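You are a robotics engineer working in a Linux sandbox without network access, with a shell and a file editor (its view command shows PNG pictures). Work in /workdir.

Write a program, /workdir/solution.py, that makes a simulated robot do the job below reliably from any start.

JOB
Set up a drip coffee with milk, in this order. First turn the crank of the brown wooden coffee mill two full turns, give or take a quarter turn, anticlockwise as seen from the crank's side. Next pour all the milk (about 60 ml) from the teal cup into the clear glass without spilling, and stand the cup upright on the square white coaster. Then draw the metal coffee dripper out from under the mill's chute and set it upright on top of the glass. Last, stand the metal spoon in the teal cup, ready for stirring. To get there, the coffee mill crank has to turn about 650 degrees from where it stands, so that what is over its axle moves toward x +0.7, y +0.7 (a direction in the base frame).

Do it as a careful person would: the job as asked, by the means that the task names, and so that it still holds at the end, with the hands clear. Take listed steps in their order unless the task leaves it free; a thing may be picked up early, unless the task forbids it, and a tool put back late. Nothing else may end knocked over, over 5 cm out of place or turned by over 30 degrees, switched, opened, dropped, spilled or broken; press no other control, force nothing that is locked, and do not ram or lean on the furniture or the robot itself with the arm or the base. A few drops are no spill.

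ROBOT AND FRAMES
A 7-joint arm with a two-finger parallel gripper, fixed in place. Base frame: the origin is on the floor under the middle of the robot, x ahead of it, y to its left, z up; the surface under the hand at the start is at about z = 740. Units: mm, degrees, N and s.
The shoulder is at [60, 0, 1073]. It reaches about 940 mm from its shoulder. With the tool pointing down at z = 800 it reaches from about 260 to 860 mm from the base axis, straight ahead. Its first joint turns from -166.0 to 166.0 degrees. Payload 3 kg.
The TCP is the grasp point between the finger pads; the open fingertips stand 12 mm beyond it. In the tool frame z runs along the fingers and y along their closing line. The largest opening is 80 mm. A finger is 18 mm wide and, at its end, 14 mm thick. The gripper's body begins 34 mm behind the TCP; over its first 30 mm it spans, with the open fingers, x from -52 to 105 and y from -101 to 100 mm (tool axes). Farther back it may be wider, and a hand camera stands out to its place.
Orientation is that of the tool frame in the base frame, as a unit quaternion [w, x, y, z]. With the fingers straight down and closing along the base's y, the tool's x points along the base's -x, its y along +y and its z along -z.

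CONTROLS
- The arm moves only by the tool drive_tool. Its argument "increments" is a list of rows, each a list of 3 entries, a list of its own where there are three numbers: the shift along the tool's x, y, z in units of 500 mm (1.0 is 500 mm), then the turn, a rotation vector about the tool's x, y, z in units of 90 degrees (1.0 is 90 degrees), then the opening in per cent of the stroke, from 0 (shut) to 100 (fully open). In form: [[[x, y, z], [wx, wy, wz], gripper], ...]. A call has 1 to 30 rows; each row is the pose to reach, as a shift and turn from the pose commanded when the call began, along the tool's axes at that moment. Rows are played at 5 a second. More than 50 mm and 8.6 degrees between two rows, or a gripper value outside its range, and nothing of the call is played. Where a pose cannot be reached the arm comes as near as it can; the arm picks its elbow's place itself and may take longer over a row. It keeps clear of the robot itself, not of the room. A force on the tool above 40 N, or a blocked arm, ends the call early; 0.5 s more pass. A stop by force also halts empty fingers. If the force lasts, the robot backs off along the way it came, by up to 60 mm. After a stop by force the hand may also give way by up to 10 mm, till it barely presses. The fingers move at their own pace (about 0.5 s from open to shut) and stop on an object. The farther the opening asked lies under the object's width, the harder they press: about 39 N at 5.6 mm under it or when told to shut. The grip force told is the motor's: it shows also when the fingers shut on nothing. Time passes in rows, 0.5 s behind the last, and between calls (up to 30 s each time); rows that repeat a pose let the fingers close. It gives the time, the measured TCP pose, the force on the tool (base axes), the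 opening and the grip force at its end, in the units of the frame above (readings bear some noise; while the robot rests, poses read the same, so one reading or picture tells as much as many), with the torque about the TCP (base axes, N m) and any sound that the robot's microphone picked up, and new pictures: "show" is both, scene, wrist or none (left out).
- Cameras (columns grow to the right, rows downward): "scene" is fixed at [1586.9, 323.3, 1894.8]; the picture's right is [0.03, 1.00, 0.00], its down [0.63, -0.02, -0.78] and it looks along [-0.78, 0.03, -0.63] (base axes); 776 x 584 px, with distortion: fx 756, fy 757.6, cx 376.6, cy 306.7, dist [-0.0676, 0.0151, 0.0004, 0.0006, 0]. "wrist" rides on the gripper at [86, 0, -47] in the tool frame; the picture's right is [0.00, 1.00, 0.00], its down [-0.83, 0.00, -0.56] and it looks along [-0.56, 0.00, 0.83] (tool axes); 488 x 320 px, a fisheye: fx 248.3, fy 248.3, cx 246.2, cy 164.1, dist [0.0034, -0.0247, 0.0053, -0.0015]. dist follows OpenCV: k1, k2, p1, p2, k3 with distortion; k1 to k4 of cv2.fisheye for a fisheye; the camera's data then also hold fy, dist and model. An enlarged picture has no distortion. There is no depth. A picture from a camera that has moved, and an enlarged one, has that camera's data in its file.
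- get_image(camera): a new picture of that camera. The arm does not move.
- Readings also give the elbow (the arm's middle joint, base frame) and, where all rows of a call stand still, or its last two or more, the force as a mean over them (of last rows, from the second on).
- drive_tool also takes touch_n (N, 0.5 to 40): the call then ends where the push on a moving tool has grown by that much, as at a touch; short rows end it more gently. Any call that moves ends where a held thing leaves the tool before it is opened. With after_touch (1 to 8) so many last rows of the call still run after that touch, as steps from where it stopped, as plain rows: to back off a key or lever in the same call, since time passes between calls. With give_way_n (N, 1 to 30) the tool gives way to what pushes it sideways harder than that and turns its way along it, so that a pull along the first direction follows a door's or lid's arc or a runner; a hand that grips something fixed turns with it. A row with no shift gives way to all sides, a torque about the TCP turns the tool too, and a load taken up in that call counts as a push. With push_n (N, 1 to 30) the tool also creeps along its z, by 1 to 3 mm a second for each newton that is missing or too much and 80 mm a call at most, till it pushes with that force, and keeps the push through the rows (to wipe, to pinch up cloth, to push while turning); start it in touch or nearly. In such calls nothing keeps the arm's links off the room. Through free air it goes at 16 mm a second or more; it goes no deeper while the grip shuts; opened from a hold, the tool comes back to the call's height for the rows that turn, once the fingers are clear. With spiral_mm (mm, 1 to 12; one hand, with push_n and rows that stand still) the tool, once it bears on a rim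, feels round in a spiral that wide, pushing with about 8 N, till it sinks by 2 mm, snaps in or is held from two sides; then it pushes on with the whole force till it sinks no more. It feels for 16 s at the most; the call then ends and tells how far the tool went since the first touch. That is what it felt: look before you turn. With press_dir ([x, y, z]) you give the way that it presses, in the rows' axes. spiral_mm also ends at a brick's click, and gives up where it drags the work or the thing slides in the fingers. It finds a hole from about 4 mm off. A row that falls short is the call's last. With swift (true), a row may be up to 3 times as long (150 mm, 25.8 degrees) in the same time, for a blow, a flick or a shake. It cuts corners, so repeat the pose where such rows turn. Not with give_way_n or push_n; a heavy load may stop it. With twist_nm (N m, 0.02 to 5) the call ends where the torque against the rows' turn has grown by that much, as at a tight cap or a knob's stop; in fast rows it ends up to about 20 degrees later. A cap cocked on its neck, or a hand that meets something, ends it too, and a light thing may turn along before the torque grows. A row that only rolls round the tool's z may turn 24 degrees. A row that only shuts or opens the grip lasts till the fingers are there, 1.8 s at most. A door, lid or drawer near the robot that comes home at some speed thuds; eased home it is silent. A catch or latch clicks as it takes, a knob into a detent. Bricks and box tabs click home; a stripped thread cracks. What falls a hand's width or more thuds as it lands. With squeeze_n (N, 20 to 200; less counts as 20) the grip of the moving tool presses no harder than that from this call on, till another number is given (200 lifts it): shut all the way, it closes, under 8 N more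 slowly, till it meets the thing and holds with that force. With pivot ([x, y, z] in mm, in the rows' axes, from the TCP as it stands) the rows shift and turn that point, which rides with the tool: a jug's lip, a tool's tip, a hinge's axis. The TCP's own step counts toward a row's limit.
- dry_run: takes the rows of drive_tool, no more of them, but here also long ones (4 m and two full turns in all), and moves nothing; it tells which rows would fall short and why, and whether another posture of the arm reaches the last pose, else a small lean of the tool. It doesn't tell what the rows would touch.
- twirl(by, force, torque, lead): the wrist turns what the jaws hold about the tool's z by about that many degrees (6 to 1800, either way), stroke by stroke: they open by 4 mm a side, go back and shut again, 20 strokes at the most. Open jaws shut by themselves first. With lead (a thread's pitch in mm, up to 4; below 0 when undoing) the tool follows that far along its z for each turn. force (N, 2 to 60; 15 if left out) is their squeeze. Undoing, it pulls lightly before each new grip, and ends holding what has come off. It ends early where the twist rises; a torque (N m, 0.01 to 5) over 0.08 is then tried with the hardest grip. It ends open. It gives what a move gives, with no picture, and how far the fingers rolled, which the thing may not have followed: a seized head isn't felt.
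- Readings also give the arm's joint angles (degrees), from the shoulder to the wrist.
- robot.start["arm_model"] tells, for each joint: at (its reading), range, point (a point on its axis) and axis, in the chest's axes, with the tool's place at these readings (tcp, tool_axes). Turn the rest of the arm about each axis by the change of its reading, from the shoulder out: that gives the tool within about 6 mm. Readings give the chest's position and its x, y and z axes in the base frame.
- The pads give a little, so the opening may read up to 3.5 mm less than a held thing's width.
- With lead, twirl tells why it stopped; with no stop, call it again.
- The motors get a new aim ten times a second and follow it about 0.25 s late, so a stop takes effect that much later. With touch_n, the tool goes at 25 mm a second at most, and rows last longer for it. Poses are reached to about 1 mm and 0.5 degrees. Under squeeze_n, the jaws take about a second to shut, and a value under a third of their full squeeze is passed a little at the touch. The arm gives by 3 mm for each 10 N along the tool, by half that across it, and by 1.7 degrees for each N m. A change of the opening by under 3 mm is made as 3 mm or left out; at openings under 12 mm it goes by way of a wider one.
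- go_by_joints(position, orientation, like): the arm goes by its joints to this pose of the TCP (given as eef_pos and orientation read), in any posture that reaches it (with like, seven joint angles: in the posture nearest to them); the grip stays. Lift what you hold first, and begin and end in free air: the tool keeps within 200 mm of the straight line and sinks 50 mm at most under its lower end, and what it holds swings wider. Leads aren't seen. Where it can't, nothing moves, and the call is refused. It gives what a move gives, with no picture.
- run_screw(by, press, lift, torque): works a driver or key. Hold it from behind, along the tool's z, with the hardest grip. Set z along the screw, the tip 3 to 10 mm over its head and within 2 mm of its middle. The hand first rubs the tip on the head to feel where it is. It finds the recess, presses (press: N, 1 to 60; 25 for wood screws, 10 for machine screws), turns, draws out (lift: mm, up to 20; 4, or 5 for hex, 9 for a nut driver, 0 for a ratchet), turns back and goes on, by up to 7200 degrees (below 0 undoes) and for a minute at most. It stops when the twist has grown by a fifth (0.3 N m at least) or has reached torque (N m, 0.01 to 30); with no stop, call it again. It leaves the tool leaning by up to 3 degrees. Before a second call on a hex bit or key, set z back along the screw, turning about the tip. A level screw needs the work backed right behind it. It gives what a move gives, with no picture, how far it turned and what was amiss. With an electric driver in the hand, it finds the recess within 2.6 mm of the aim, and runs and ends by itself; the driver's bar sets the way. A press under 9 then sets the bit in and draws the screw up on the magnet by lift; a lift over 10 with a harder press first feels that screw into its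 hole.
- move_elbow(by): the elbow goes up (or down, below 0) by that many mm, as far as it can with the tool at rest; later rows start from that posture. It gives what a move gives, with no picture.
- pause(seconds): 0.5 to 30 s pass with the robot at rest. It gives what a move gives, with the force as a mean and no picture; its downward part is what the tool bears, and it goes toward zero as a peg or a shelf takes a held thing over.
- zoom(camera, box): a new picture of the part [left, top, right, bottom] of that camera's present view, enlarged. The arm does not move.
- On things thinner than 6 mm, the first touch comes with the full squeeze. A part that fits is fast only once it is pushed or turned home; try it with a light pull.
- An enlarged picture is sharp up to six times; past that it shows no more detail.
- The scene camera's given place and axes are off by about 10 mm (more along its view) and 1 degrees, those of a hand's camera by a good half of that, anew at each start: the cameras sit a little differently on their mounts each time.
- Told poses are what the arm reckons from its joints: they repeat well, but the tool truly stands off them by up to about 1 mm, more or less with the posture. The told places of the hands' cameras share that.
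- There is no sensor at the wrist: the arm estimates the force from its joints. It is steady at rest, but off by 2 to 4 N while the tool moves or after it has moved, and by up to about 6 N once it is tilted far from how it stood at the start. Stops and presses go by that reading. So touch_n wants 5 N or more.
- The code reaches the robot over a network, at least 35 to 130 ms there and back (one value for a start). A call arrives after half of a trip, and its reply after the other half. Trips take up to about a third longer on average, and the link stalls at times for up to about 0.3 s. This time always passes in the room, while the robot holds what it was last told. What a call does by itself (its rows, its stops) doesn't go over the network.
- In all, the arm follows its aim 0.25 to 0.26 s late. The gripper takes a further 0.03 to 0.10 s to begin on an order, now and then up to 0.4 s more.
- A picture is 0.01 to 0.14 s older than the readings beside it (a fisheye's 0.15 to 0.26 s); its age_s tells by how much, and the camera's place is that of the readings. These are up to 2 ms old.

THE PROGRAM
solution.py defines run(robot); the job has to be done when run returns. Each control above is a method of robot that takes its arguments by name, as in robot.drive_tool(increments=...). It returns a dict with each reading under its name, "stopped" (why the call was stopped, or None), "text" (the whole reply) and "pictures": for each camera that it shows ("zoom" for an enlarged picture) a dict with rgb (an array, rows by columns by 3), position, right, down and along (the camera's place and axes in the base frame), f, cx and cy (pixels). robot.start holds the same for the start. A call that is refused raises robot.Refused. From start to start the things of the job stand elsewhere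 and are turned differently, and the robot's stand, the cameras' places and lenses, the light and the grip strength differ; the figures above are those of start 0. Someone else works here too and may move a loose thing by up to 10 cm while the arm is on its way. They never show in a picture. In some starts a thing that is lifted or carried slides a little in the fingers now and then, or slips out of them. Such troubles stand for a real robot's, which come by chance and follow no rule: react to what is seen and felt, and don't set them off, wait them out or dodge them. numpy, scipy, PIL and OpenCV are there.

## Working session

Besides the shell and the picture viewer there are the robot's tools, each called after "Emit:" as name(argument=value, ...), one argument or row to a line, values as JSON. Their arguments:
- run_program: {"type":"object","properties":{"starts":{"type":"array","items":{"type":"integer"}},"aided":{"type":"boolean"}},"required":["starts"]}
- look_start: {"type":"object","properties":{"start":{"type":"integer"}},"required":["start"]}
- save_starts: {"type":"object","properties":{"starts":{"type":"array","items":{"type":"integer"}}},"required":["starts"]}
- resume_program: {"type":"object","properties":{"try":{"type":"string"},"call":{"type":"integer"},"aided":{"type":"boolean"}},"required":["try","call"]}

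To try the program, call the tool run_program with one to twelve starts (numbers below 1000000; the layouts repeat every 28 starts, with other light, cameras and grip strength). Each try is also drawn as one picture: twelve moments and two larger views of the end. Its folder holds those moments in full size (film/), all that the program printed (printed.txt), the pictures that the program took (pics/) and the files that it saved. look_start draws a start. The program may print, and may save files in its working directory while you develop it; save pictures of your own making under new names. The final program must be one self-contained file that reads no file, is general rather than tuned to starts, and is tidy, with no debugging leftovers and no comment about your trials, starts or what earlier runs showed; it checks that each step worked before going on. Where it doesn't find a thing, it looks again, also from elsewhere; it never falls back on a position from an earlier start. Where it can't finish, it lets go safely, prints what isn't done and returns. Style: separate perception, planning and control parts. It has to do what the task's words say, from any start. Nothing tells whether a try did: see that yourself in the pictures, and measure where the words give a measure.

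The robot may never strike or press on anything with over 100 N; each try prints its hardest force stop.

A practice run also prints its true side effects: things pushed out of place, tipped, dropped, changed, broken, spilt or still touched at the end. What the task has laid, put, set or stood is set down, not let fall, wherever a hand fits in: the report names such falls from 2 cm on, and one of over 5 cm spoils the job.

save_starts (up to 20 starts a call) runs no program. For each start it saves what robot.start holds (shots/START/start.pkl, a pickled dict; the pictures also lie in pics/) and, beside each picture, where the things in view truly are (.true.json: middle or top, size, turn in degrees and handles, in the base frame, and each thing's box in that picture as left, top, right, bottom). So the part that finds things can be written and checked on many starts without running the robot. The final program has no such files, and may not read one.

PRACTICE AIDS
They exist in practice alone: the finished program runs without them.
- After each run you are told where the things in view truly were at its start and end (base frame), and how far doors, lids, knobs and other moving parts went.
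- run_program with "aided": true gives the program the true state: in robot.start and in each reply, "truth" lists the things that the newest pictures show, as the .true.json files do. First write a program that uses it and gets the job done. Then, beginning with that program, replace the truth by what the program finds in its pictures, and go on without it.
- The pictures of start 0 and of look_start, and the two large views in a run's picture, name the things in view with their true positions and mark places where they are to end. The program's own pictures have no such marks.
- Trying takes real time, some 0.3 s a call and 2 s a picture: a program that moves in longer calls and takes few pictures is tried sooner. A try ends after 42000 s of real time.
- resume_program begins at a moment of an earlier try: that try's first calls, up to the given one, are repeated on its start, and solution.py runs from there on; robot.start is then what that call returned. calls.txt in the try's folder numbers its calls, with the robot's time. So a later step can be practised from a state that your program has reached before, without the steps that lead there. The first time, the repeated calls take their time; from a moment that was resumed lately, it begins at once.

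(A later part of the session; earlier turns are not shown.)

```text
truly, parts that move: coffee mill crank turns from 0 (shut) to 360 (open) degrees: 70 at the start, 70 to 70 on the way, 70 at the end; camping stove knob turns from 0 (shut) to 160 (open) degrees: 0 at the start, 0 to 0 on the way, 0 at the end; coffee mill hopper turns from 0 (shut) to 5 (open) degrees: 0 at the start, 0 to 0 on the way, 0 at the end; sunday lid turns from 0 (shut) to 95 (open) degrees: -0 at the start, -0 to -0 on the way, -0 at the end; sugar pot lid turns from 0 (shut) to 100 (open) degrees: -0 at the start, -0 to -0 on the way, -0 at the end; saturday lid turns from 0 (shut) to 95 (open) degrees: -0 at the start, -0 to -0 on the way, -0 at the end; knitting machine needle six slides from 0 (shut) to 24 (open) mm: -0 at the start, -0 to -0 on the way, -0 at the end; knitting machine needle five slides from 0 (shut) to 24 (open) mm: -0 at the start, -0 to -0 on the way, -0 at the end
Traceback (most recent call last):
  File "solution.py", line 1736, in run
    try: _run(Spy(robot))
         ~~~~^^^^^^^^^^^^
  File "solution.py", line 1636, in run
    barista.work()
    ~~~~~~~~~~~~^^
  File "solution.py", line 1478, in work
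    step()
    ~~~~^^
  File "solution.py", line 1727, in _w
    STEP[0] = _n; note('==', _n, 'call', CALLS[0], 'pic', len(LOG), '%.0fs' % (time.time() - _T0)); return _f(self, *a, **k)
                                                                                                           ~~^^^^^^^^^^^^^^^
  File "solution.py", line 1507, in survey
    overlook((middle - 11, 560, -35, 60), (middle, 450, 180, 104), (middle + 11, 540, 35, 86))
    ~~~~~~~~^^^^^^^^^^^^^^^^^^^^^^^^^^^^^^^^^^^^^^^^^^^^^^^^^^^^^^^^^^^^^^^^^^^^^^^^^^^^^^^^^^
  File "solution.py", line 1506, in overlook
    views.extend(self.views_of(foot + reach * heading(azimuth), 480, [(swing, elevation)]))
                 ~~~~~~~~~~~~~^^^^^^^^^^^^^^^^^^^^^^^^^^^^^^^^^^^^^^^^^^^^^^^^^^^^^^^^^^^^
  File "solution.py", line 1328, in views_of
    views.append(self.picture(target, radius) if radius else self.picture())
                                                             ~~~~~~~~~~~~^^
  File "solution.py", line 1683, in picture
    v = _picture(self, *a)
  File "solution.py", line 1316, in picture
    picture = self.robot.get_image(camera='wrist')['pictures']['wrist']
              ~~~~~~~~~~~~~~~~~~~~^^^^^^^^^^^^^^^^
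  File "solution.py", line 1675, in call
    builtins.print(CALLS[0], name, '%.0f' % (time.time() - _T0), reply.get('t'), np.round(reply['eef_pos']), np.round(reply['joint angles']), np.round(reply['wrist_force']), reply['width'], reply.get('stopped') or '', file=_C, flush=True)
                                                                                          ~~~~~^^^^^^^^^^^
KeyError: 'eef_pos'

start 22: the program crashed; ended at 3 s after 3 calls; force stops 0; side effects: none; picture: runs/019_start22/film.png
truly, at the start (base frame, mm): coffee mill crank middle [311.0, 524.0, 897.0], turned to 70.0 degrees (shut 0.0, open 360.0); tooth mug middle [617.0, 210.0, 790.0], turned -109.0 degrees; glass middle [507.0, 255.0, 788.0], turned -158.0 degrees; blank coaster middle [678.0, 363.0, 742.0], turned 25.0 degrees; coffee dripper middle [339.0, 424.0, 782.0], turned -45.0 degrees; spoon middle [481.0, 141.0, 745.0], turned -45.0 degrees; coffee mill hopper middle [350.0, 435.0, 930.0], turned to 0.0 degrees (shut 0.0, open 5.0)
truly, at the end (base frame, mm): coffee mill crank middle [311.0, 524.0, 897.0], turned to 70.0 degrees (shut 0.0, open 360.0); tooth mug middle [617.0, 210.0, 790.0], turned -109.0 degrees; glass middle [507.0, 255.0, 788.0], turned -158.0 degrees; blank coaster middle [678.0, 363.0, 742.0], turned 25.0 degrees; coffee dripper middle [339.0, 424.0, 782.0], turned -45.0 degrees; spoon middle [481.0, 141.0, 745.0], turned -45.0 degrees; coffee mill hopper middle [350.0, 435.0, 930.0], turned to 0.0 degrees (shut 0.0, open 5.0); coffee mill middle [352.0, 437.0, 822.0], turned -45.0 degrees; knitting machine needle five middle [184.0, 628.0, 915.0], slid to -0.0 (shut 0.0, open 24.0); knitting machine needle six middle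 [200.0, 636.0, 915.0], slid to -0.0 (shut 0.0, open 24.0); knitting machine needle four middle [167.0, 624.0, 915.0], slid to -0.0 (shut 0.0, open 24.0); knitting machine needle seven middle [212.0, 649.0, 915.0], slid to -0.0 (shut 0.0, open 24.0); knitting machine needle three middle [149.0, 625.0, 915.0], slid to -0.0 (shut 0.0, open 24.0); knitting machine needle eight middle [221.0, 664.0, 915.0], slid to -0.0 (shut 0.0, open 24.0); knitting machine needle two middle [133.0, 631.0, 915.0], slid to -0.0 (shut 0.0, open 24.0); knitting machine needle nine middle [224.0, 681.0, 915.0], slid to -0.0 (shut 0.0, open 24.0)
truly, parts that move: coffee mill crank turns from 0 (shut) to 360 (open) degrees: 70 at the start, 70 to 70 on the way, 70 at the end; coffee mill hopper turns from 0 (shut) to 5 (open) degrees: 0 at the start, 0 to 0 on the way, 0 at the end; knitting machine crank turns from 0 (shut) to 360 (open) degrees: 0 at the start, 0 to 0 on the way, 0 at the end; sugar pot lid turns from 0 (shut) to 100 (open) degrees: -0 at the start, -0 to -0 on the way, -0 at the end; sunday lid turns from 0 (shut) to 95 (open) degrees: -0 at the start, -0 to -0 on the way, -0 at the end; knitting machine needle ring turns from 0 (shut) to 360 (open) degrees: 0 at the start, 0 to 0 on the way, 0 at the end; saturday lid turns from 0 (shut) to 95 (open) degrees: -0 at the start, -0 to -0 on the way, -0 at the end; knitting machine needle five slides from 0 (shut) to 24 (open) mm: -0 at the start, -0 to -0 on the way, -0 at the end
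Traceback (most recent call last):
  File "solution.py", line 1736, in run
    try: _run(Spy(robot))
         ~~~~^^^^^^^^^^^^
  File "solution.py", line 1636, in run
    barista.work()
    ~~~~~~~~~~~~^^
  File "solution.py", line 1478, in work
    step()
    ~~~~^^
  File "solution.py", line 1727, in _w
    STEP[0] = _n; note('==', _n, 'call', CALLS[0], 'pic', len(LOG), '%.0fs' % (time.time() - _T0)); return _f(self, *a, **k)
                                                                                                           ~~^^^^^^^^^^^^^^^
  File "solution.py", line 1507, in survey
    overlook((middle - 11, 560, -35, 60), (middle, 450, 180, 104), (middle + 11, 540, 35, 86))
    ~~~~~~~~^^^^^^^^^^^^^^^^^^^^^^^^^^^^^^^^^^^^^^^^^^^^^^^^^^^^^^^^^^^^^^^^^^^^^^^^^^^^^^^^^^
  File "solution.py", line 1506, in overlook
    views.extend(self.views_of(foot + reach * heading(azimuth), 480, [(swing, elevation)]))
                 ~~~~~~~~~~~~~^^^^^^^^^^^^^^^^^^^^^^^^^^^^^^^^^^^^^^^^^^^^^^^^^^^^^^^^^^^^
  File "solution.py", line 1328, in views_of
    views.append(self.picture(target, radius) if radius else self.picture())
                                                             ~~~~~~~~~~~~^^
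  File "solution.py", line 1683, in picture
    v = _picture(self, *a)
  File "solution.py", line 1316, in picture
    picture = self.robot.get_image(camera='wrist')['pictures']['wrist']
              ~~~~~~~~~~~~~~~~~~~~^^^^^^^^^^^^^^^^
  File "solution.py", line 1675, in call
    builtins.print(CALLS[0], name, '%.0f' % (time.time() - _T0), reply.get('t'), np.round(reply['eef_pos']), np.round(reply['joint angles']), np.round(reply['wrist_force']), reply['width'], reply.get('stopped') or '', file=_C, flush=True)
                                                                                          ~~~~~^^^^^^^^^^^
KeyError: 'eef_pos'
```

```bash
cd /workdir && cat dev/logger.py && cat dev/mk.sh && wc -l src/*.py && tail -3 /tmp/mon.txt
```

```text
# ---- development logging (never steers) ----
import pickle, time, builtins
import resource
_C = open('moves.txt', 'w'); _F = open('dev.txt', 'w'); _T0 = time.time()
def note(*a):
    s = ' '.join(map(str, a)); builtins.print(s, file=_F, flush=True)
    if s.startswith('NOTE'): builtins.print(s[:220])
def print(*a): note('PRINT', *a); builtins.print(*[str(x)[:260] for x in a])
NAMES = {'cup': 'tooth mug', 'glass': 'glass', 'coaster': 'blank coaster', 'dripper': 'coffee dripper', 'spoon': 'spoon'}
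LOG, TRUTH, FRESH, CALLS, LAST = [], {}, [], [0], [0]
def true_pose(T, name):
    if name == 'mill':
        c = T['coffee mill crank']; yaw = bearing(-np.array(c['axis']))
        if 'coffee mill' in T and abs(wrap(T['coffee mill']['yaw'] - yaw)) < 2: yaw = T['coffee mill']['yaw']
        m = standing(c['pivot'], yaw) @ shift([70, 5, -142]); m[2, 3] = TABLE; return m
    t = T[NAMES[name]]; c = t['centre']; return standing([c[0], c[1], t['foot_top_z'][0]], t['yaw'])
class Spy:
    def __init__(s, robot): s.r = robot; s.start = robot.start; s.Refused = robot.Refused; s.take(robot.start)
    def take(s, reply):
        if 'truth' in reply and reply.get('pictures'):
            FRESH[:] = [t['name'] for t in reply['truth']]
            for t in reply['truth']:
                old = TRUTH.get(t['name'])
                if old and t['name'] in NAMES.values() and 'centre' in t and np.linalg.norm(np.subtract(t['centre'], old['centre'])) > 6:
                    key = [k for k, v in NAMES.items() if v == t['name']][0]
                    if key in B.scene.seen or key in ('glass', 'coaster'): note('NOTE truly moved', key, np.round(old['centre']), np.round(t['centre']), 'call', CALLS[0], 'tcp', B.arm.pose[:3, 3].round())
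                TRUTH[t['name']] = t
        if 'heard' in reply.get('text', '') or 'sound' in reply: note('  sound', reply.get('sound'), CALLS[0])
    def __getattr__(s, name):
        def call(**k):
            CALLS[0] += 1
            try: reply = getattr(s.r, name)(**k)
            except s.Refused as e: note('NOTE refused', name, e, np.round(k.get('like', 0)), 'from', B.arm.joints.round()); CALLS[0] -= 1; raise
            builtins.print(CALLS[0], name, '%.0f' % (time.time() - _T0), reply.get('t'), np.round(reply['eef_pos']), np.round(reply['joint angles']), np.round(reply['wrist_force']), reply['width'], reply.get('stopped') or '', file=_C, flush=True)
            if name == 'drive_tool' and (reply['joint angles'][3] > 170.5 or abs(reply['joint angles'][2]) > 75): note('NOTE posture', CALLS[0], np.round(reply['joint angles']))
            s.take(reply)
            if reply.get('stopped'): note('  STOP', CALLS[0], reply['stopped'][:70], np.round(reply['eef_pos']), np.round(reply['wrist_force']))
            return reply
        return call
_picture = Skills.picture
def picture(self, *a):
    v = _picture(self, *a)
    LOG.append(dict(png=cv2.imencode('.png', v.rgb)[1], lens=v.lens, focal=v.focal, centre=v.centre, in_tool=v.in_tool, tool=v.tool, truth=dict(TRUTH), fresh=list(FRESH), held=self.held, grip=self.grip, opening=self.arm.width, step=STEP[0], at=dict(self.scene.at), mount=self.scene.mount, call=CALLS[0]))
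    if self.held and NAMES[self.held] in FRESH:
        t = TRUTH[NAMES[self.held]]; off = np.array(t['centre']) - carry(v.tool @ inverse(self.grip), Z * {'cup': 50, 'dripper': 30, 'spoon': 5}[self.held])
        note(('NOTE' if np.linalg.norm(off) > 8 or (self.held != 'spoon' and t.get('tilt', 0) > 6 and abs(aim(v.tool)[1] - aim(self.grip)[1]) < 5) else '  '), 'in hand', self.held, off.round(1), 'tilt', t.get('tilt'), 'w', self.arm.width, 'pic', len(LOG) - 1)
    return v
Skills.picture = picture
_search = search
def search(*a, **k):
    r = _search(*a, **k); LAST[0] = r[1]; return r
def err(scene, name):
    if not TRUTH or NAMES.get(name, 'coffee mill crank') not in TRUTH: return None
    G, P = true_pose(TRUTH, name), scene.at[name]
    if name == 'spoon' and apart(G, P)[1] > 90: G = G @ turn(Z, 180)
    return (P - G)[:3, 3].round(1), round(float(wrap(bearing(P[:3, 0]) - bearing(G[:3, 0]))), 1) if name in ('spoon', 'mill') else 0
_find = Scene.find
def find(self, name, views, radius):
    before = self.at[name]; ok = _find(self, name, views, radius); e = err(self, name)
    bad = not ok or (e is not None and (np.linalg.norm(e[0]) > 5 or abs(e[1]) > 4))
    note('NOTE' if bad else '  ', 'find', name, len(views), ok, 'score %.2f' % LAST[0], 'shift %.1f' % displacement(name, before, self.at[name]), 'err', *(e or ()), 'pic', len(LOG) - 1, 'call', CALLS[0])
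    return ok
Scene.find = find
_fc = Scene.find_crank
def find_crank(self, views, about):
    a = _fc(self, views, about); t = TRUTH.get('coffee mill crank', {}).get('now')
    note('NOTE' if a is None or (t is not None and abs(wrap(a - t)) > 6) else '  ', 'crank', len(views), a, 'true', t, 'score %.2f' % (self.rate('knob', views, crank_pose(self.at['mill'], a), 1.5, self.at['mill']) if a is not None else 0), 'mill %.2f' % self.rate('mill', views, self.at['mill'], 1.5, self.at['mill']), *(err(self, 'mill') or ()), 'pic', len(LOG) - 1)
    return a
Scene.find_crank = find_crank
for _n in ('sketch', 'survey', 'shows_milk', 'shows_spoon_in_cup', 'shows_cup'):
    def _w(self, *a, _f=getattr(Scene, _n), _n=_n):
        t = time.time(); r = _f(self, *a)
        note('  ', _n, r, '%.0fs' % (time.time() - t), *([(n, *(err(self, n) or ())) for n in self.at if n != 'crank'] if _n in ('sketch', 'survey') else []))
        if _n == 'survey': pickle.dump(self.room.points.astype(np.float16), open('points.pkl', 'wb')); np.savez_compressed('room.npz', corner=self.room.corner, footings=self.room.footings, height=(self.room.gaps == 0).sum(2), bare=self.room.bare)
        return r
    setattr(Scene, _n, _w)
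_first = Planner.first
def first(routes, purpose):
    r = _first(routes, purpose)
    if purpose != 'rise' or r.cost > 8: note('NOTE' if r.cost > 35 else '  ', 'plan', purpose, 'cost %.1f' % r.cost, 'aim', np.round(aim(r.pose)), 'call', CALLS[0])
    return r
Planner.first = staticmethod(first)
STEP = ['']
for _n in ('survey', 'grind', 'empty_cup', 'cap_glass', 'stand_spoon', 'recover'):
    def _w(self, *a, _f=getattr(Barista, _n), _n=_n, **k):
        STEP[0] = _n; note('==', _n, 'call', CALLS[0], 'pic', len(LOG), '%.0fs' % (time.time() - _T0)); return _f(self, *a, **k)
    setattr(Barista, _n, _w)
_init = Barista.__init__
def __init__(self, robot):
    global B; B = self; _init(self, robot)
Barista.__init__ = __init__
_run = run
def run(robot):
    np.set_printoptions(suppress=True, linewidth=200, legacy='1.25')
    try: _run(Spy(robot))
    finally: note('rss', resource.getrusage(0).ru_maxrss // 1024, 'cpu %.0f' % time.process_time()); pickle.dump(LOG, open('log2.pkl', 'wb'))
cd /workdir; cat src/a_head.py src/b1_view.py src/b2_find.py src/b3_room.py src/b4_scene.py > /tmp/sol.py; printf '\n\n' >> /tmp/sol.py; cat src/c_plan.py >> /tmp/sol.py; printf '\n' >> /tmp/sol.py; cat src/d_control.py >> /tmp/sol.py
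python - "$@" <<'P'
import re,sys,ast
s=open('/tmp/sol.py').read()
s=re.sub(r'\n+(\n(?:def |class |# =====[^\n]*\n# [A-Z]))',r'\n\n\1',s)
s=re.sub(r'\n{4,}','\n\n\n',s)
if 'dev' in sys.argv: s+=open('/workdir/dev/logger.py').read()
ast.parse(s); open('/workdir/solution.py','w').write(s); print(s.count('\n'),'lines')
P
  210 src/a_head.py
  101 src/b1_view.py
  137 src/b2_find.py
  113 src/b3_room.py
  170 src/b4_scene.py
  471 src/c_plan.py
  431 src/d_control.py
 1633 totaltail: cannot open '/tmp/mon.txt' for reading: No such file or directory
```

```bash
cd /workdir && cat src/d_control.py
```

```text
# ======================================================================================
# Control
# ======================================================================================

class Arm:
    """The robot's controls in terms of poses."""

    def __init__(self, robot):
        self.robot = robot
        self.read(robot.start)
        self.goal, self.opening = self.pose, OPEN

    def read(self, reply):
        self.pose = shift(reply['eef_pos'])
        self.pose[:3, :3] = Rotation.from_quat(np.roll(reply['orientation'], -1)).as_matrix()
        self.joints, self.width = np.array(reply['joint angles']), reply['width']
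        return reply

    def drive(self, poses, **options):
        """Play the poses as rows; tells why the arm stopped early, if it did."""
        for chunk in np.array_split(poses, (len(poses) + 21) // 22):
            rows = [[(row[:3, 3] / 500).tolist(), (Rotation.from_matrix(row[:3, :3]).as_rotvec(degrees=True) / 90).tolist(),
                     100 * self.opening / OPEN] for row in inverse(self.goal) @ chunk]
            reply = self.read(self.robot.drive_tool(increments=rows, **options))
            length, angle = apart(self.pose, chunk[-1])
            if reply['stopped'] or length > 12 or angle > 5:
                self.goal = self.pose
                return reply['stopped'] or 'the arm fell short'
            self.goal = chunk[-1]
        return None

    def move(self, way, step=20, step_angle=7, smooth=False, **options):
        """Along the way, halting briefly at its corners unless it is smooth."""
        poses = []
        for start, end in zip([self.goal, *way], way):
            if max(apart(start, end)) > 0.05:
                poses += list(resample(np.array([[start, end]]), step, step_angle)[0]) + ([] if smooth else [end])
        stop = self.drive(np.array(poses), **options) if poses else None
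        if stop:
            raise Trouble(stop)

    def feel(self, pose, step):
        """Toward the pose; tells whether the tool touched something on the way."""
        stop = self.drive(resample(np.array([[self.goal, pose]]), step, 7)[0], touch_n=6)
        if stop and 'left' in stop:
            raise Trouble(stop)
        return stop is not None

    def jaws(self, opening, squeeze=200):
        self.opening = opening
        self.drive(np.array([self.goal, self.goal]), squeeze_n=squeeze)

    def go_by_joints(self, pose, joints):
        quaternion = np.roll(Rotation.from_matrix(pose[:3, :3]).as_quat(), 1)
        reply = self.read(self.robot.go_by_joints(position=pose[:3, 3].tolist(), orientation=quaternion.tolist(),
                                                  like=joints.tolist()))
        self.goal = self.pose if reply['stopped'] else pose
        if reply['stopped']:
            raise Trouble(reply['stopped'])

    def raise_elbow(self):
        with suppress(self.robot.Refused):
            self.read(self.robot.move_elbow(by=200))

    def wait(self, seconds):
        self.read(self.robot.pause(seconds=seconds))


class Skills:
    """Getting about, looking, taking and setting down; each raises Trouble where it goes wrong."""

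    def __init__(self, robot):
        self.robot, self.arm = robot, Arm(robot)
        self.scene = Scene(View(robot.start['pictures']['wrist'], self.arm.pose, OPEN, np.eye(4)))
        self.planner = Planner(Kinematics(robot.start), self.scene)
        self.held, self.grip = None, np.eye(4)
        self.setbacks = 0       # in a row

    def here(self):
        return [Route(0, self.grip, self.arm.goal, self.arm.joints, [], None, None)]

    def is_low(self):
        return self.arm.goal[2, 3] < HOVER - 65

    def rise(self):
        """Empty-handed up to the hovering height."""
        if self.is_low():
            self.arm.move(self.planner.first(self.planner.rise(self.here(), self.arm.opening), 'rise').side[0])

    def hover(self, pose, joints):
        """To a high pose in the posture given, by way of folded postures if need be; tells whether it got there."""
        self.rise()
        direct = [[]] if self.planner.sweep(self.arm.joints, joints) < 2 else []
        for stations in direct + [self.planner.detour(self.arm.joints, joints)]:
            with suppress(self.robot.Refused):
                for station in (*stations, (pose, joints)):
                    self.arm.go_by_joints(*station)
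                return True
        return False

    # ---- looking ---------------------------------------------------------------------

    def picture(self, target=None, radius=0):
        """A wrist picture at rest, enlarged on the ball round the target if there is one."""
        self.arm.wait(0.5)
        box = None if target is None else self.scene.window(self.arm.pose, target, radius)
        if box is None:
            picture = self.robot.get_image(camera='wrist')['pictures']['wrist']
        else:
            picture = self.robot.zoom(camera='wrist', box=box)['pictures']['zoom']
        return View(picture, self.arm.pose, self.arm.width, self.scene.mount)

    def views_of(self, target, distance, sides, radius=None, screens=()):
        """Pictures from sides given as (swing, elevation); after a setback, from somewhere else."""
        views, aside = [], 20 * ((self.setbacks + 1) % 3 - 1)
        for swing, elevation in sides:
            stations = self.planner.viewpoints(target, distance, swing + aside, elevation, screens)
            if not any(self.hover(*station) for station in islice(stations, 6)):
                raise Trouble('there is no place to look from')
            views.append(self.picture(target, radius) if radius else self.picture())
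        return views

    def look_for(self, name):
        """Find a thing afresh from high up, from other sides and farther round if need be; gives the views."""
        self.scene.seen.discard(name)
        for radius, sides in ((120, ((-25, 64), (25, 86))), (220, ((55, 62), (-55, 72), (0, 100))),
                              (400, ((0, 55), (-90, 75), (90, 75)))):
            views = self.views_of(self.scene.top(name), 280 + radius, sides, radius + 60, self.scene.opaque(name))
            if self.scene.find(name, views, radius):
                return views
        raise Trouble(f'the {name} is not to be seen')

    def glance(self, name):
        """Update a thing's place from where the hand is; tells whether it is seen."""
        if self.held == 'spoon':
            self.grip = self.scene.spoon_grip(self.picture(), self.grip)
        view = self.picture(self.scene.top(name), 140)
        if self.held:
            view.blank(moved(self.arm.pose @ inverse(self.grip), thing_balls(self.held)) + [0, 0, 0, 3])
        return self.scene.find(name, [view], 110)

    def confirm(self, name, tolerance):
        """Look that a thing is still about where the plan has it."""
        before = self.scene.at[name]
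        if not self.glance(name):
            if self.held:
                self.carry(self.planner.first(self.planner.lift(self.here(), self.held, 130), 'look from higher up').legs[0])
                self.glance(name)
            raise Trouble(f'the {name} is not where it was')
        if displacement(name, before, self.scene.at[name]) > tolerance:
            raise Trouble(f'the {name} has been moved')

    # ---- taking and setting down -------------------------------------------------------

    def grips(self, name):
        return abs(self.arm.width - WIDTH[name]) < 7

    def go_in(self, name, routes):
        """Along the way in of the best route that the arm can begin, to short of its grasp; gives that route."""
        for i in range(5):
            route = self.planner.first(routes[i:], f'take the {name}')
            (before, beside, above), joints = route.side
            if self.hover(above, joints):
                self.arm.jaws(OPENING[name])
                self.arm.move([beside, before])
                return route
        raise Trouble(f'the arm finds no way to the {name}')

    def take(self, name, routes):
        """Go in, aiming anew twice from close by, close on the thing and lift it."""
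        route = self.go_in(name, routes)
        planned, before = self.scene.at[name], route.side[0][0]
        halfway = (before + route.grasp) / 2
        for start, end, tolerance in ((before, halfway, 20), (halfway, route.grasp, 8)):
            self.confirm(name, tolerance)
            start, end = self.scene.at[name] @ inverse(planned) @ [start, end]
            self.arm.move([start])
            if self.arm.feel(end, 5) and apart(self.arm.pose, end)[0] > 4:
                raise Trouble(f'the fingers met something short of the {name}')
        self.scene.seen.discard(name)
        self.arm.jaws(0)
        if not self.grips(name):
            raise Trouble(f'the fingers missed the {name}')
        self.held, self.grip = name, route.grip
        self.carry([route.legs[0][0] @ inverse(route.grasp) @ self.arm.goal])

    def carry(self, way):
        self.arm.move(way, step=20, step_angle=5)
        if not self.grips(self.held):
            raise Trouble(f'the {self.held} has slipped')

    def deliver(self, routes, to, tolerances=(20, 12)):
        """Carry the held thing to another, aiming anew after each leg that has a tolerance; gives the last leg."""
        route = self.planner.first(routes, f'bring the {self.held} to the {to}')
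        planned = self.scene.top(to)

        def aimed(leg):
            return list(shift(self.scene.top(to) - planned) @ leg @ inverse(route.grip) @ self.grip)
        for leg, tolerance in zip_longest(route.legs[:-1], tolerances):
            self.carry(aimed(leg))
            if tolerance:
                self.confirm(to, tolerance)
        return aimed(route.legs[-1])

    def put(self, way, looks_right=lambda: True):
        """Lower the held thing till it stands, let go and draw back."""
        (down, away), over, name = way, self.arm.goal, self.held
        touched = self.arm.feel(shift(12 * Z) @ down, 5) or self.arm.feel(shift(-8 * Z) @ down, 1.5)
        if not touched or self.arm.pose[2, 3] - down[2, 3] > 18 or not looks_right():
            self.carry([over])
            raise Trouble(f'the {name} did not come down where it should')
        self.scene.at[name] = self.arm.pose @ inverse(self.grip)
        self.held, self.grip = None, np.eye(4)
        self.arm.jaws(OPENING[name])
        self.arm.move([self.arm.goal @ inverse(down) @ away], step=15)

    def put_aside(self, routes=None):
        """Set the held thing on the bare table: by the best of the routes, or else near by."""
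        routes = routes or self.planner.put_aside(self.here(), self.held)
        across, down = self.planner.first(routes, f'put the {self.held} aside').legs
        self.carry(across)
        self.put(down)

    def recover(self, keep_hold):
        """After trouble, get to where a step can begin: with a sound hold, or with the hand empty and clear."""
        self.arm.raise_elbow()
        self.arm.wait(0.5)
        if self.held and not self.grips(self.held):
            pose = self.arm.pose @ inverse(self.grip)
            self.scene.at[self.held] = standing([*pose[:2, 3], TABLE], bearing(pose[:3, 0]))
            self.held, self.grip = None, np.eye(4)
        if self.held:
            if not keep_hold:
                self.put_aside()
        elif self.is_low():
            if self.arm.opening == 0 and self.arm.width > 3:
                self.arm.jaws(min(OPEN, self.arm.width + 16))
            for route in self.planner.back_off(self.here(), self.arm.opening)[:1]:
                self.arm.move(route.legs[0], step=15)


class Barista(Skills):
    """The steps of the job.  A step looks first and acts if there is need, so that doing it again checks it."""
    CRANK_TURN, CRANK_SLACK = 690, 30

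    def __init__(self, robot):
        super().__init__(robot)
        self.crank_start = self.crank_angle = self.empty_cup_views = None
        self.surveyed = self.ground = self.poured = self.spilt = self.spoon_in_cup = False

    def undone(self):
        """What is still to do, in order, as (words, step)."""
        steps = [('find the things', self.survey, self.surveyed),
                 ('turn the crank', self.grind, self.ground),
                 ('pour the milk', self.empty_cup, self.poured),
                 ('stand the cup on the coaster', self.empty_cup, self.scene.stands_on('cup', 'coaster', 16)),
                 ('set the dripper on the glass', self.cap_glass, self.scene.stands_on('dripper', 'glass', 11)),
                 ('stand the spoon in the cup', self.stand_spoon, self.spoon_in_cup)]
        return [(words, step) for words, step, done in steps if not done]

    def work(self):
        """Go on with the first step that is not done, till all are or there is no getting on."""
        for _ in range(30):
            if self.spoon_in_cup or self.setbacks == 6:
                break
            words, step = self.undone()[0]
            try:
                if self.setbacks:
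                    self.recover(keep_hold=self.setbacks % 3 > 0)
                step()
                self.setbacks = 0
            except (Trouble, self.robot.Refused) as trouble:
                print(f'While trying to {words}: {trouble}')
                self.setbacks += 1

    def stand_clear(self):
        try:
            self.recover(keep_hold=False)
            self.rise()
        except (Trouble, self.robot.Refused) as trouble:
            print(f'While standing clear: {trouble}')

    def holds(self, name):
        """Whether the hand holds that thing; any other is put aside."""
        if self.held not in (None, name):
            self.put_aside()
        return self.held == name

    def survey(self):
        """Look round from where the scene camera aims, then over the tall things seen."""
        camera, shoulder = self.robot.start['pictures']['scene'], self.planner.kinematics.shoulder
        eye, sight = np.array(camera['position']), np.array(camera['along'])
        middle = self.planner.outward(eye + sight * (TABLE - eye[2]) / sight[2])
        foot, views = np.array([*shoulder[:2], TABLE + 50]), []

        def overlook(*stations):
            for azimuth, reach, swing, elevation in stations:
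                views.extend(self.views_of(foot + reach * heading(azimuth), 480, [(swing, elevation)]))
        overlook((middle - 11, 560, -35, 60), (middle, 450, 180, 104), (middle + 11, 540, 35, 86))
        for aside, swing in ((33, 40), (60, -40), (90, 25), (120, -25)):
            overlook((middle + aside, 560, 20, 62), (middle - aside, 540, -20, 74))
            if self.scene.sketch(views, foot):
                spots = [pose[:3, 3] - foot for pose in self.scene.at.values()]
                azimuths, reach = [wrap(bearing(spot) - middle) + middle for spot in spots], np.linalg.norm(spots, axis=1).mean()
                low, high = min(azimuths) - 15, max(azimuths) + 15
                overlook((low, reach - 80, swing, 72), (low, reach + 150, -swing, 58), ((low + high) / 2, reach + 200, swing, 56),
                         (high, reach + 150, swing, 58), (high, reach - 80, -swing, 72), ((low + high) / 2, reach - 100, 0, 92))
                self.surveyed = self.scene.sketch(views, foot) and self.scene.survey(views)
                if self.surveyed:
                    return
        raise Trouble('not all things are to be seen')

    def look_at_mill(self):
        """Update the mill's place and the crank's angle, which counts on over whole turns; gives the views."""
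        target = carry(self.scene.at['mill'], np.array([-40, 0, 140.0]))
        for radius, swing, sides in ((110, 45, ((-50, 62), (0, 104), (40, 55))), (250, 180, ((60, 70), (0, 60), (-60, 80)))):
            views = self.views_of(target, 230 + radius, sides, radius + 30)
            angle = self.scene.find_mill(views, radius, swing)
            if angle is not None:
                self.crank_angle = angle if self.crank_angle is None else self.crank_angle + wrap(angle - self.crank_angle)
                return views
        raise Trouble('the mill and its crank are not to be seen')

    def grind(self):
        views = self.look_at_mill()
        if self.crank_start is None:
            self.crank_start = self.crank_angle
        self.ground = self.crank_angle - self.crank_start > self.CRANK_TURN - self.CRANK_SLACK
        if self.ground:
            self.scene.at['dripper'] = self.scene.at['mill'] @ shift(UNDER_CHUTE)
            return
        self.go_in('knob', self.planner.take_knob(self.crank_angle))
        view = self.picture()
        angles = [self.scene.find_crank(some, self.crank_angle) for some in ([view], views + 3 * [view])]
        if None in angles:
            raise Trouble('the knob is not where it was')
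        try:
            self.turn_crank(angles[1], self.crank_start + self.CRANK_TURN)
        finally:
            self.arm.jaws(OPENING['knob'])
            self.arm.move([self.planner.off_knob(self.arm.goal)])

    def turn_crank(self, start, end):
        for i, (poses, pinch, angle) in enumerate(self.planner.strokes(start, end)):
            if i == 0 and self.arm.feel(poses[0], 5):
                raise Trouble('the fingers met something short of the knob')
            self.arm.jaws(OPENING['knob'])
            self.arm.move(poses[:1], smooth=True)
            self.arm.jaws(0 if pinch else WIDTH['knob'] + 2.5, squeeze=20)
            if pinch and abs(self.arm.width - WIDTH['knob']) > 4:
                raise Trouble('the fingers missed the knob')
            self.arm.move(poses[1:], smooth=True)
            self.crank_angle, self.scene.at['crank'] = angle, crank_pose(self.scene.at['mill'], angle)

    def empty_cup(self):
        """Pour the milk and stand the cup on the coaster."""
        plan, scene = self.planner, self.scene
        if not self.holds('cup'):
            self.look_for('coaster')
            views = self.look_for('cup')
            self.poured = self.poured and not scene.shows_milk('cup', views)
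            if not self.poured:
                self.look_for('glass')
            elif scene.stands_on('cup', 'coaster', 16):
                return
            routes = plan.take_round('cup')
            self.take('cup', plan.set_on(routes, 'cup', 'coaster') if self.poured else plan.pour(routes))
        if not self.poured:
            self.pour(self.deliver(plan.pour(self.here()), 'glass'))
        self.put(self.deliver(plan.set_on(self.here(), 'cup', 'coaster'), 'coaster'))

    def pour(self, way):
        """Tip the cup slowly, let it drain and tip it back the same way."""
        brink = self.arm.goal
        try:
            self.arm.move(way, step=10, step_angle=2, smooth=True)
            self.arm.wait(3)
            self.poured = True
        finally:
            passed = [pose for pose in way if apart(pose, brink)[1] < apart(self.arm.goal, brink)[1]]
            self.arm.move(passed[::-1] + [brink], step=15, step_angle=5, smooth=True)

    def cap_glass(self):
        """Draw the dripper out, stand it on the table to take it from above, and set it on the glass."""
        plan = self.planner
        if not self.holds('dripper'):
            self.look_for('dripper')
            if self.scene.stands_on('dripper', 'glass', 11):
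                return
            self.spilt = not self.scene.shows_milk('glass', self.look_for('glass'))
            if plan.sheltered():
                self.look_for('spoon')
                self.take('dripper', plan.draw_out(plan.take_sheltered_dripper()))
            else:
                self.take('dripper', plan.set_on(plan.take_round('dripper'), 'dripper', 'glass'))
        if aim(self.grip)[1] < 20:
            self.put_aside(plan.draw_out(self.here()))
        else:
            self.put(self.deliver(plan.set_on(self.here(), 'dripper', 'glass'), 'glass'))

    def stand_spoon(self):
        """Where the hand has no room at the handle's end, the spoon is first laid elsewhere."""
        plan, scene = self.planner, self.scene
        if not self.holds('spoon'):
            views = self.look_for('cup')
            if not scene.left_at_cup('spoon'):
                self.empty_cup_views = views
            elif scene.shows_spoon_in_cup(views, self.empty_cup_views):
                self.spoon_in_cup = True
                self.look_for('dripper')
                return
            if not scene.stands_on('cup', 'coaster', 16):
                return
            self.look_for('spoon')
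            routes = plan.stand_spoon(plan.take_spoon_by_end())
            cost = routes[0].cost if routes else np.inf
            parking = plan.park_spoon(plan.take_spoon_anyhow()) if cost > 12 else []
            if parking and parking[0].cost < cost - 2:
                self.take('spoon', parking)
                self.put_aside(plan.park_spoon(self.here()))
                return
            self.take('spoon', routes)
        self.put(self.deliver(plan.stand_spoon(self.here()), 'cup', [20]), lambda: scene.shows_cup(self.picture()))


def run(robot):
    barista = Barista(robot)
    barista.work()
    barista.stand_clear()
    faults = [f'Not done: {words}' for words, _ in barista.undone()] + ['No milk was seen in the glass'] * barista.spilt
    print('\n'.join(faults) or 'The drip coffee is set up')
```

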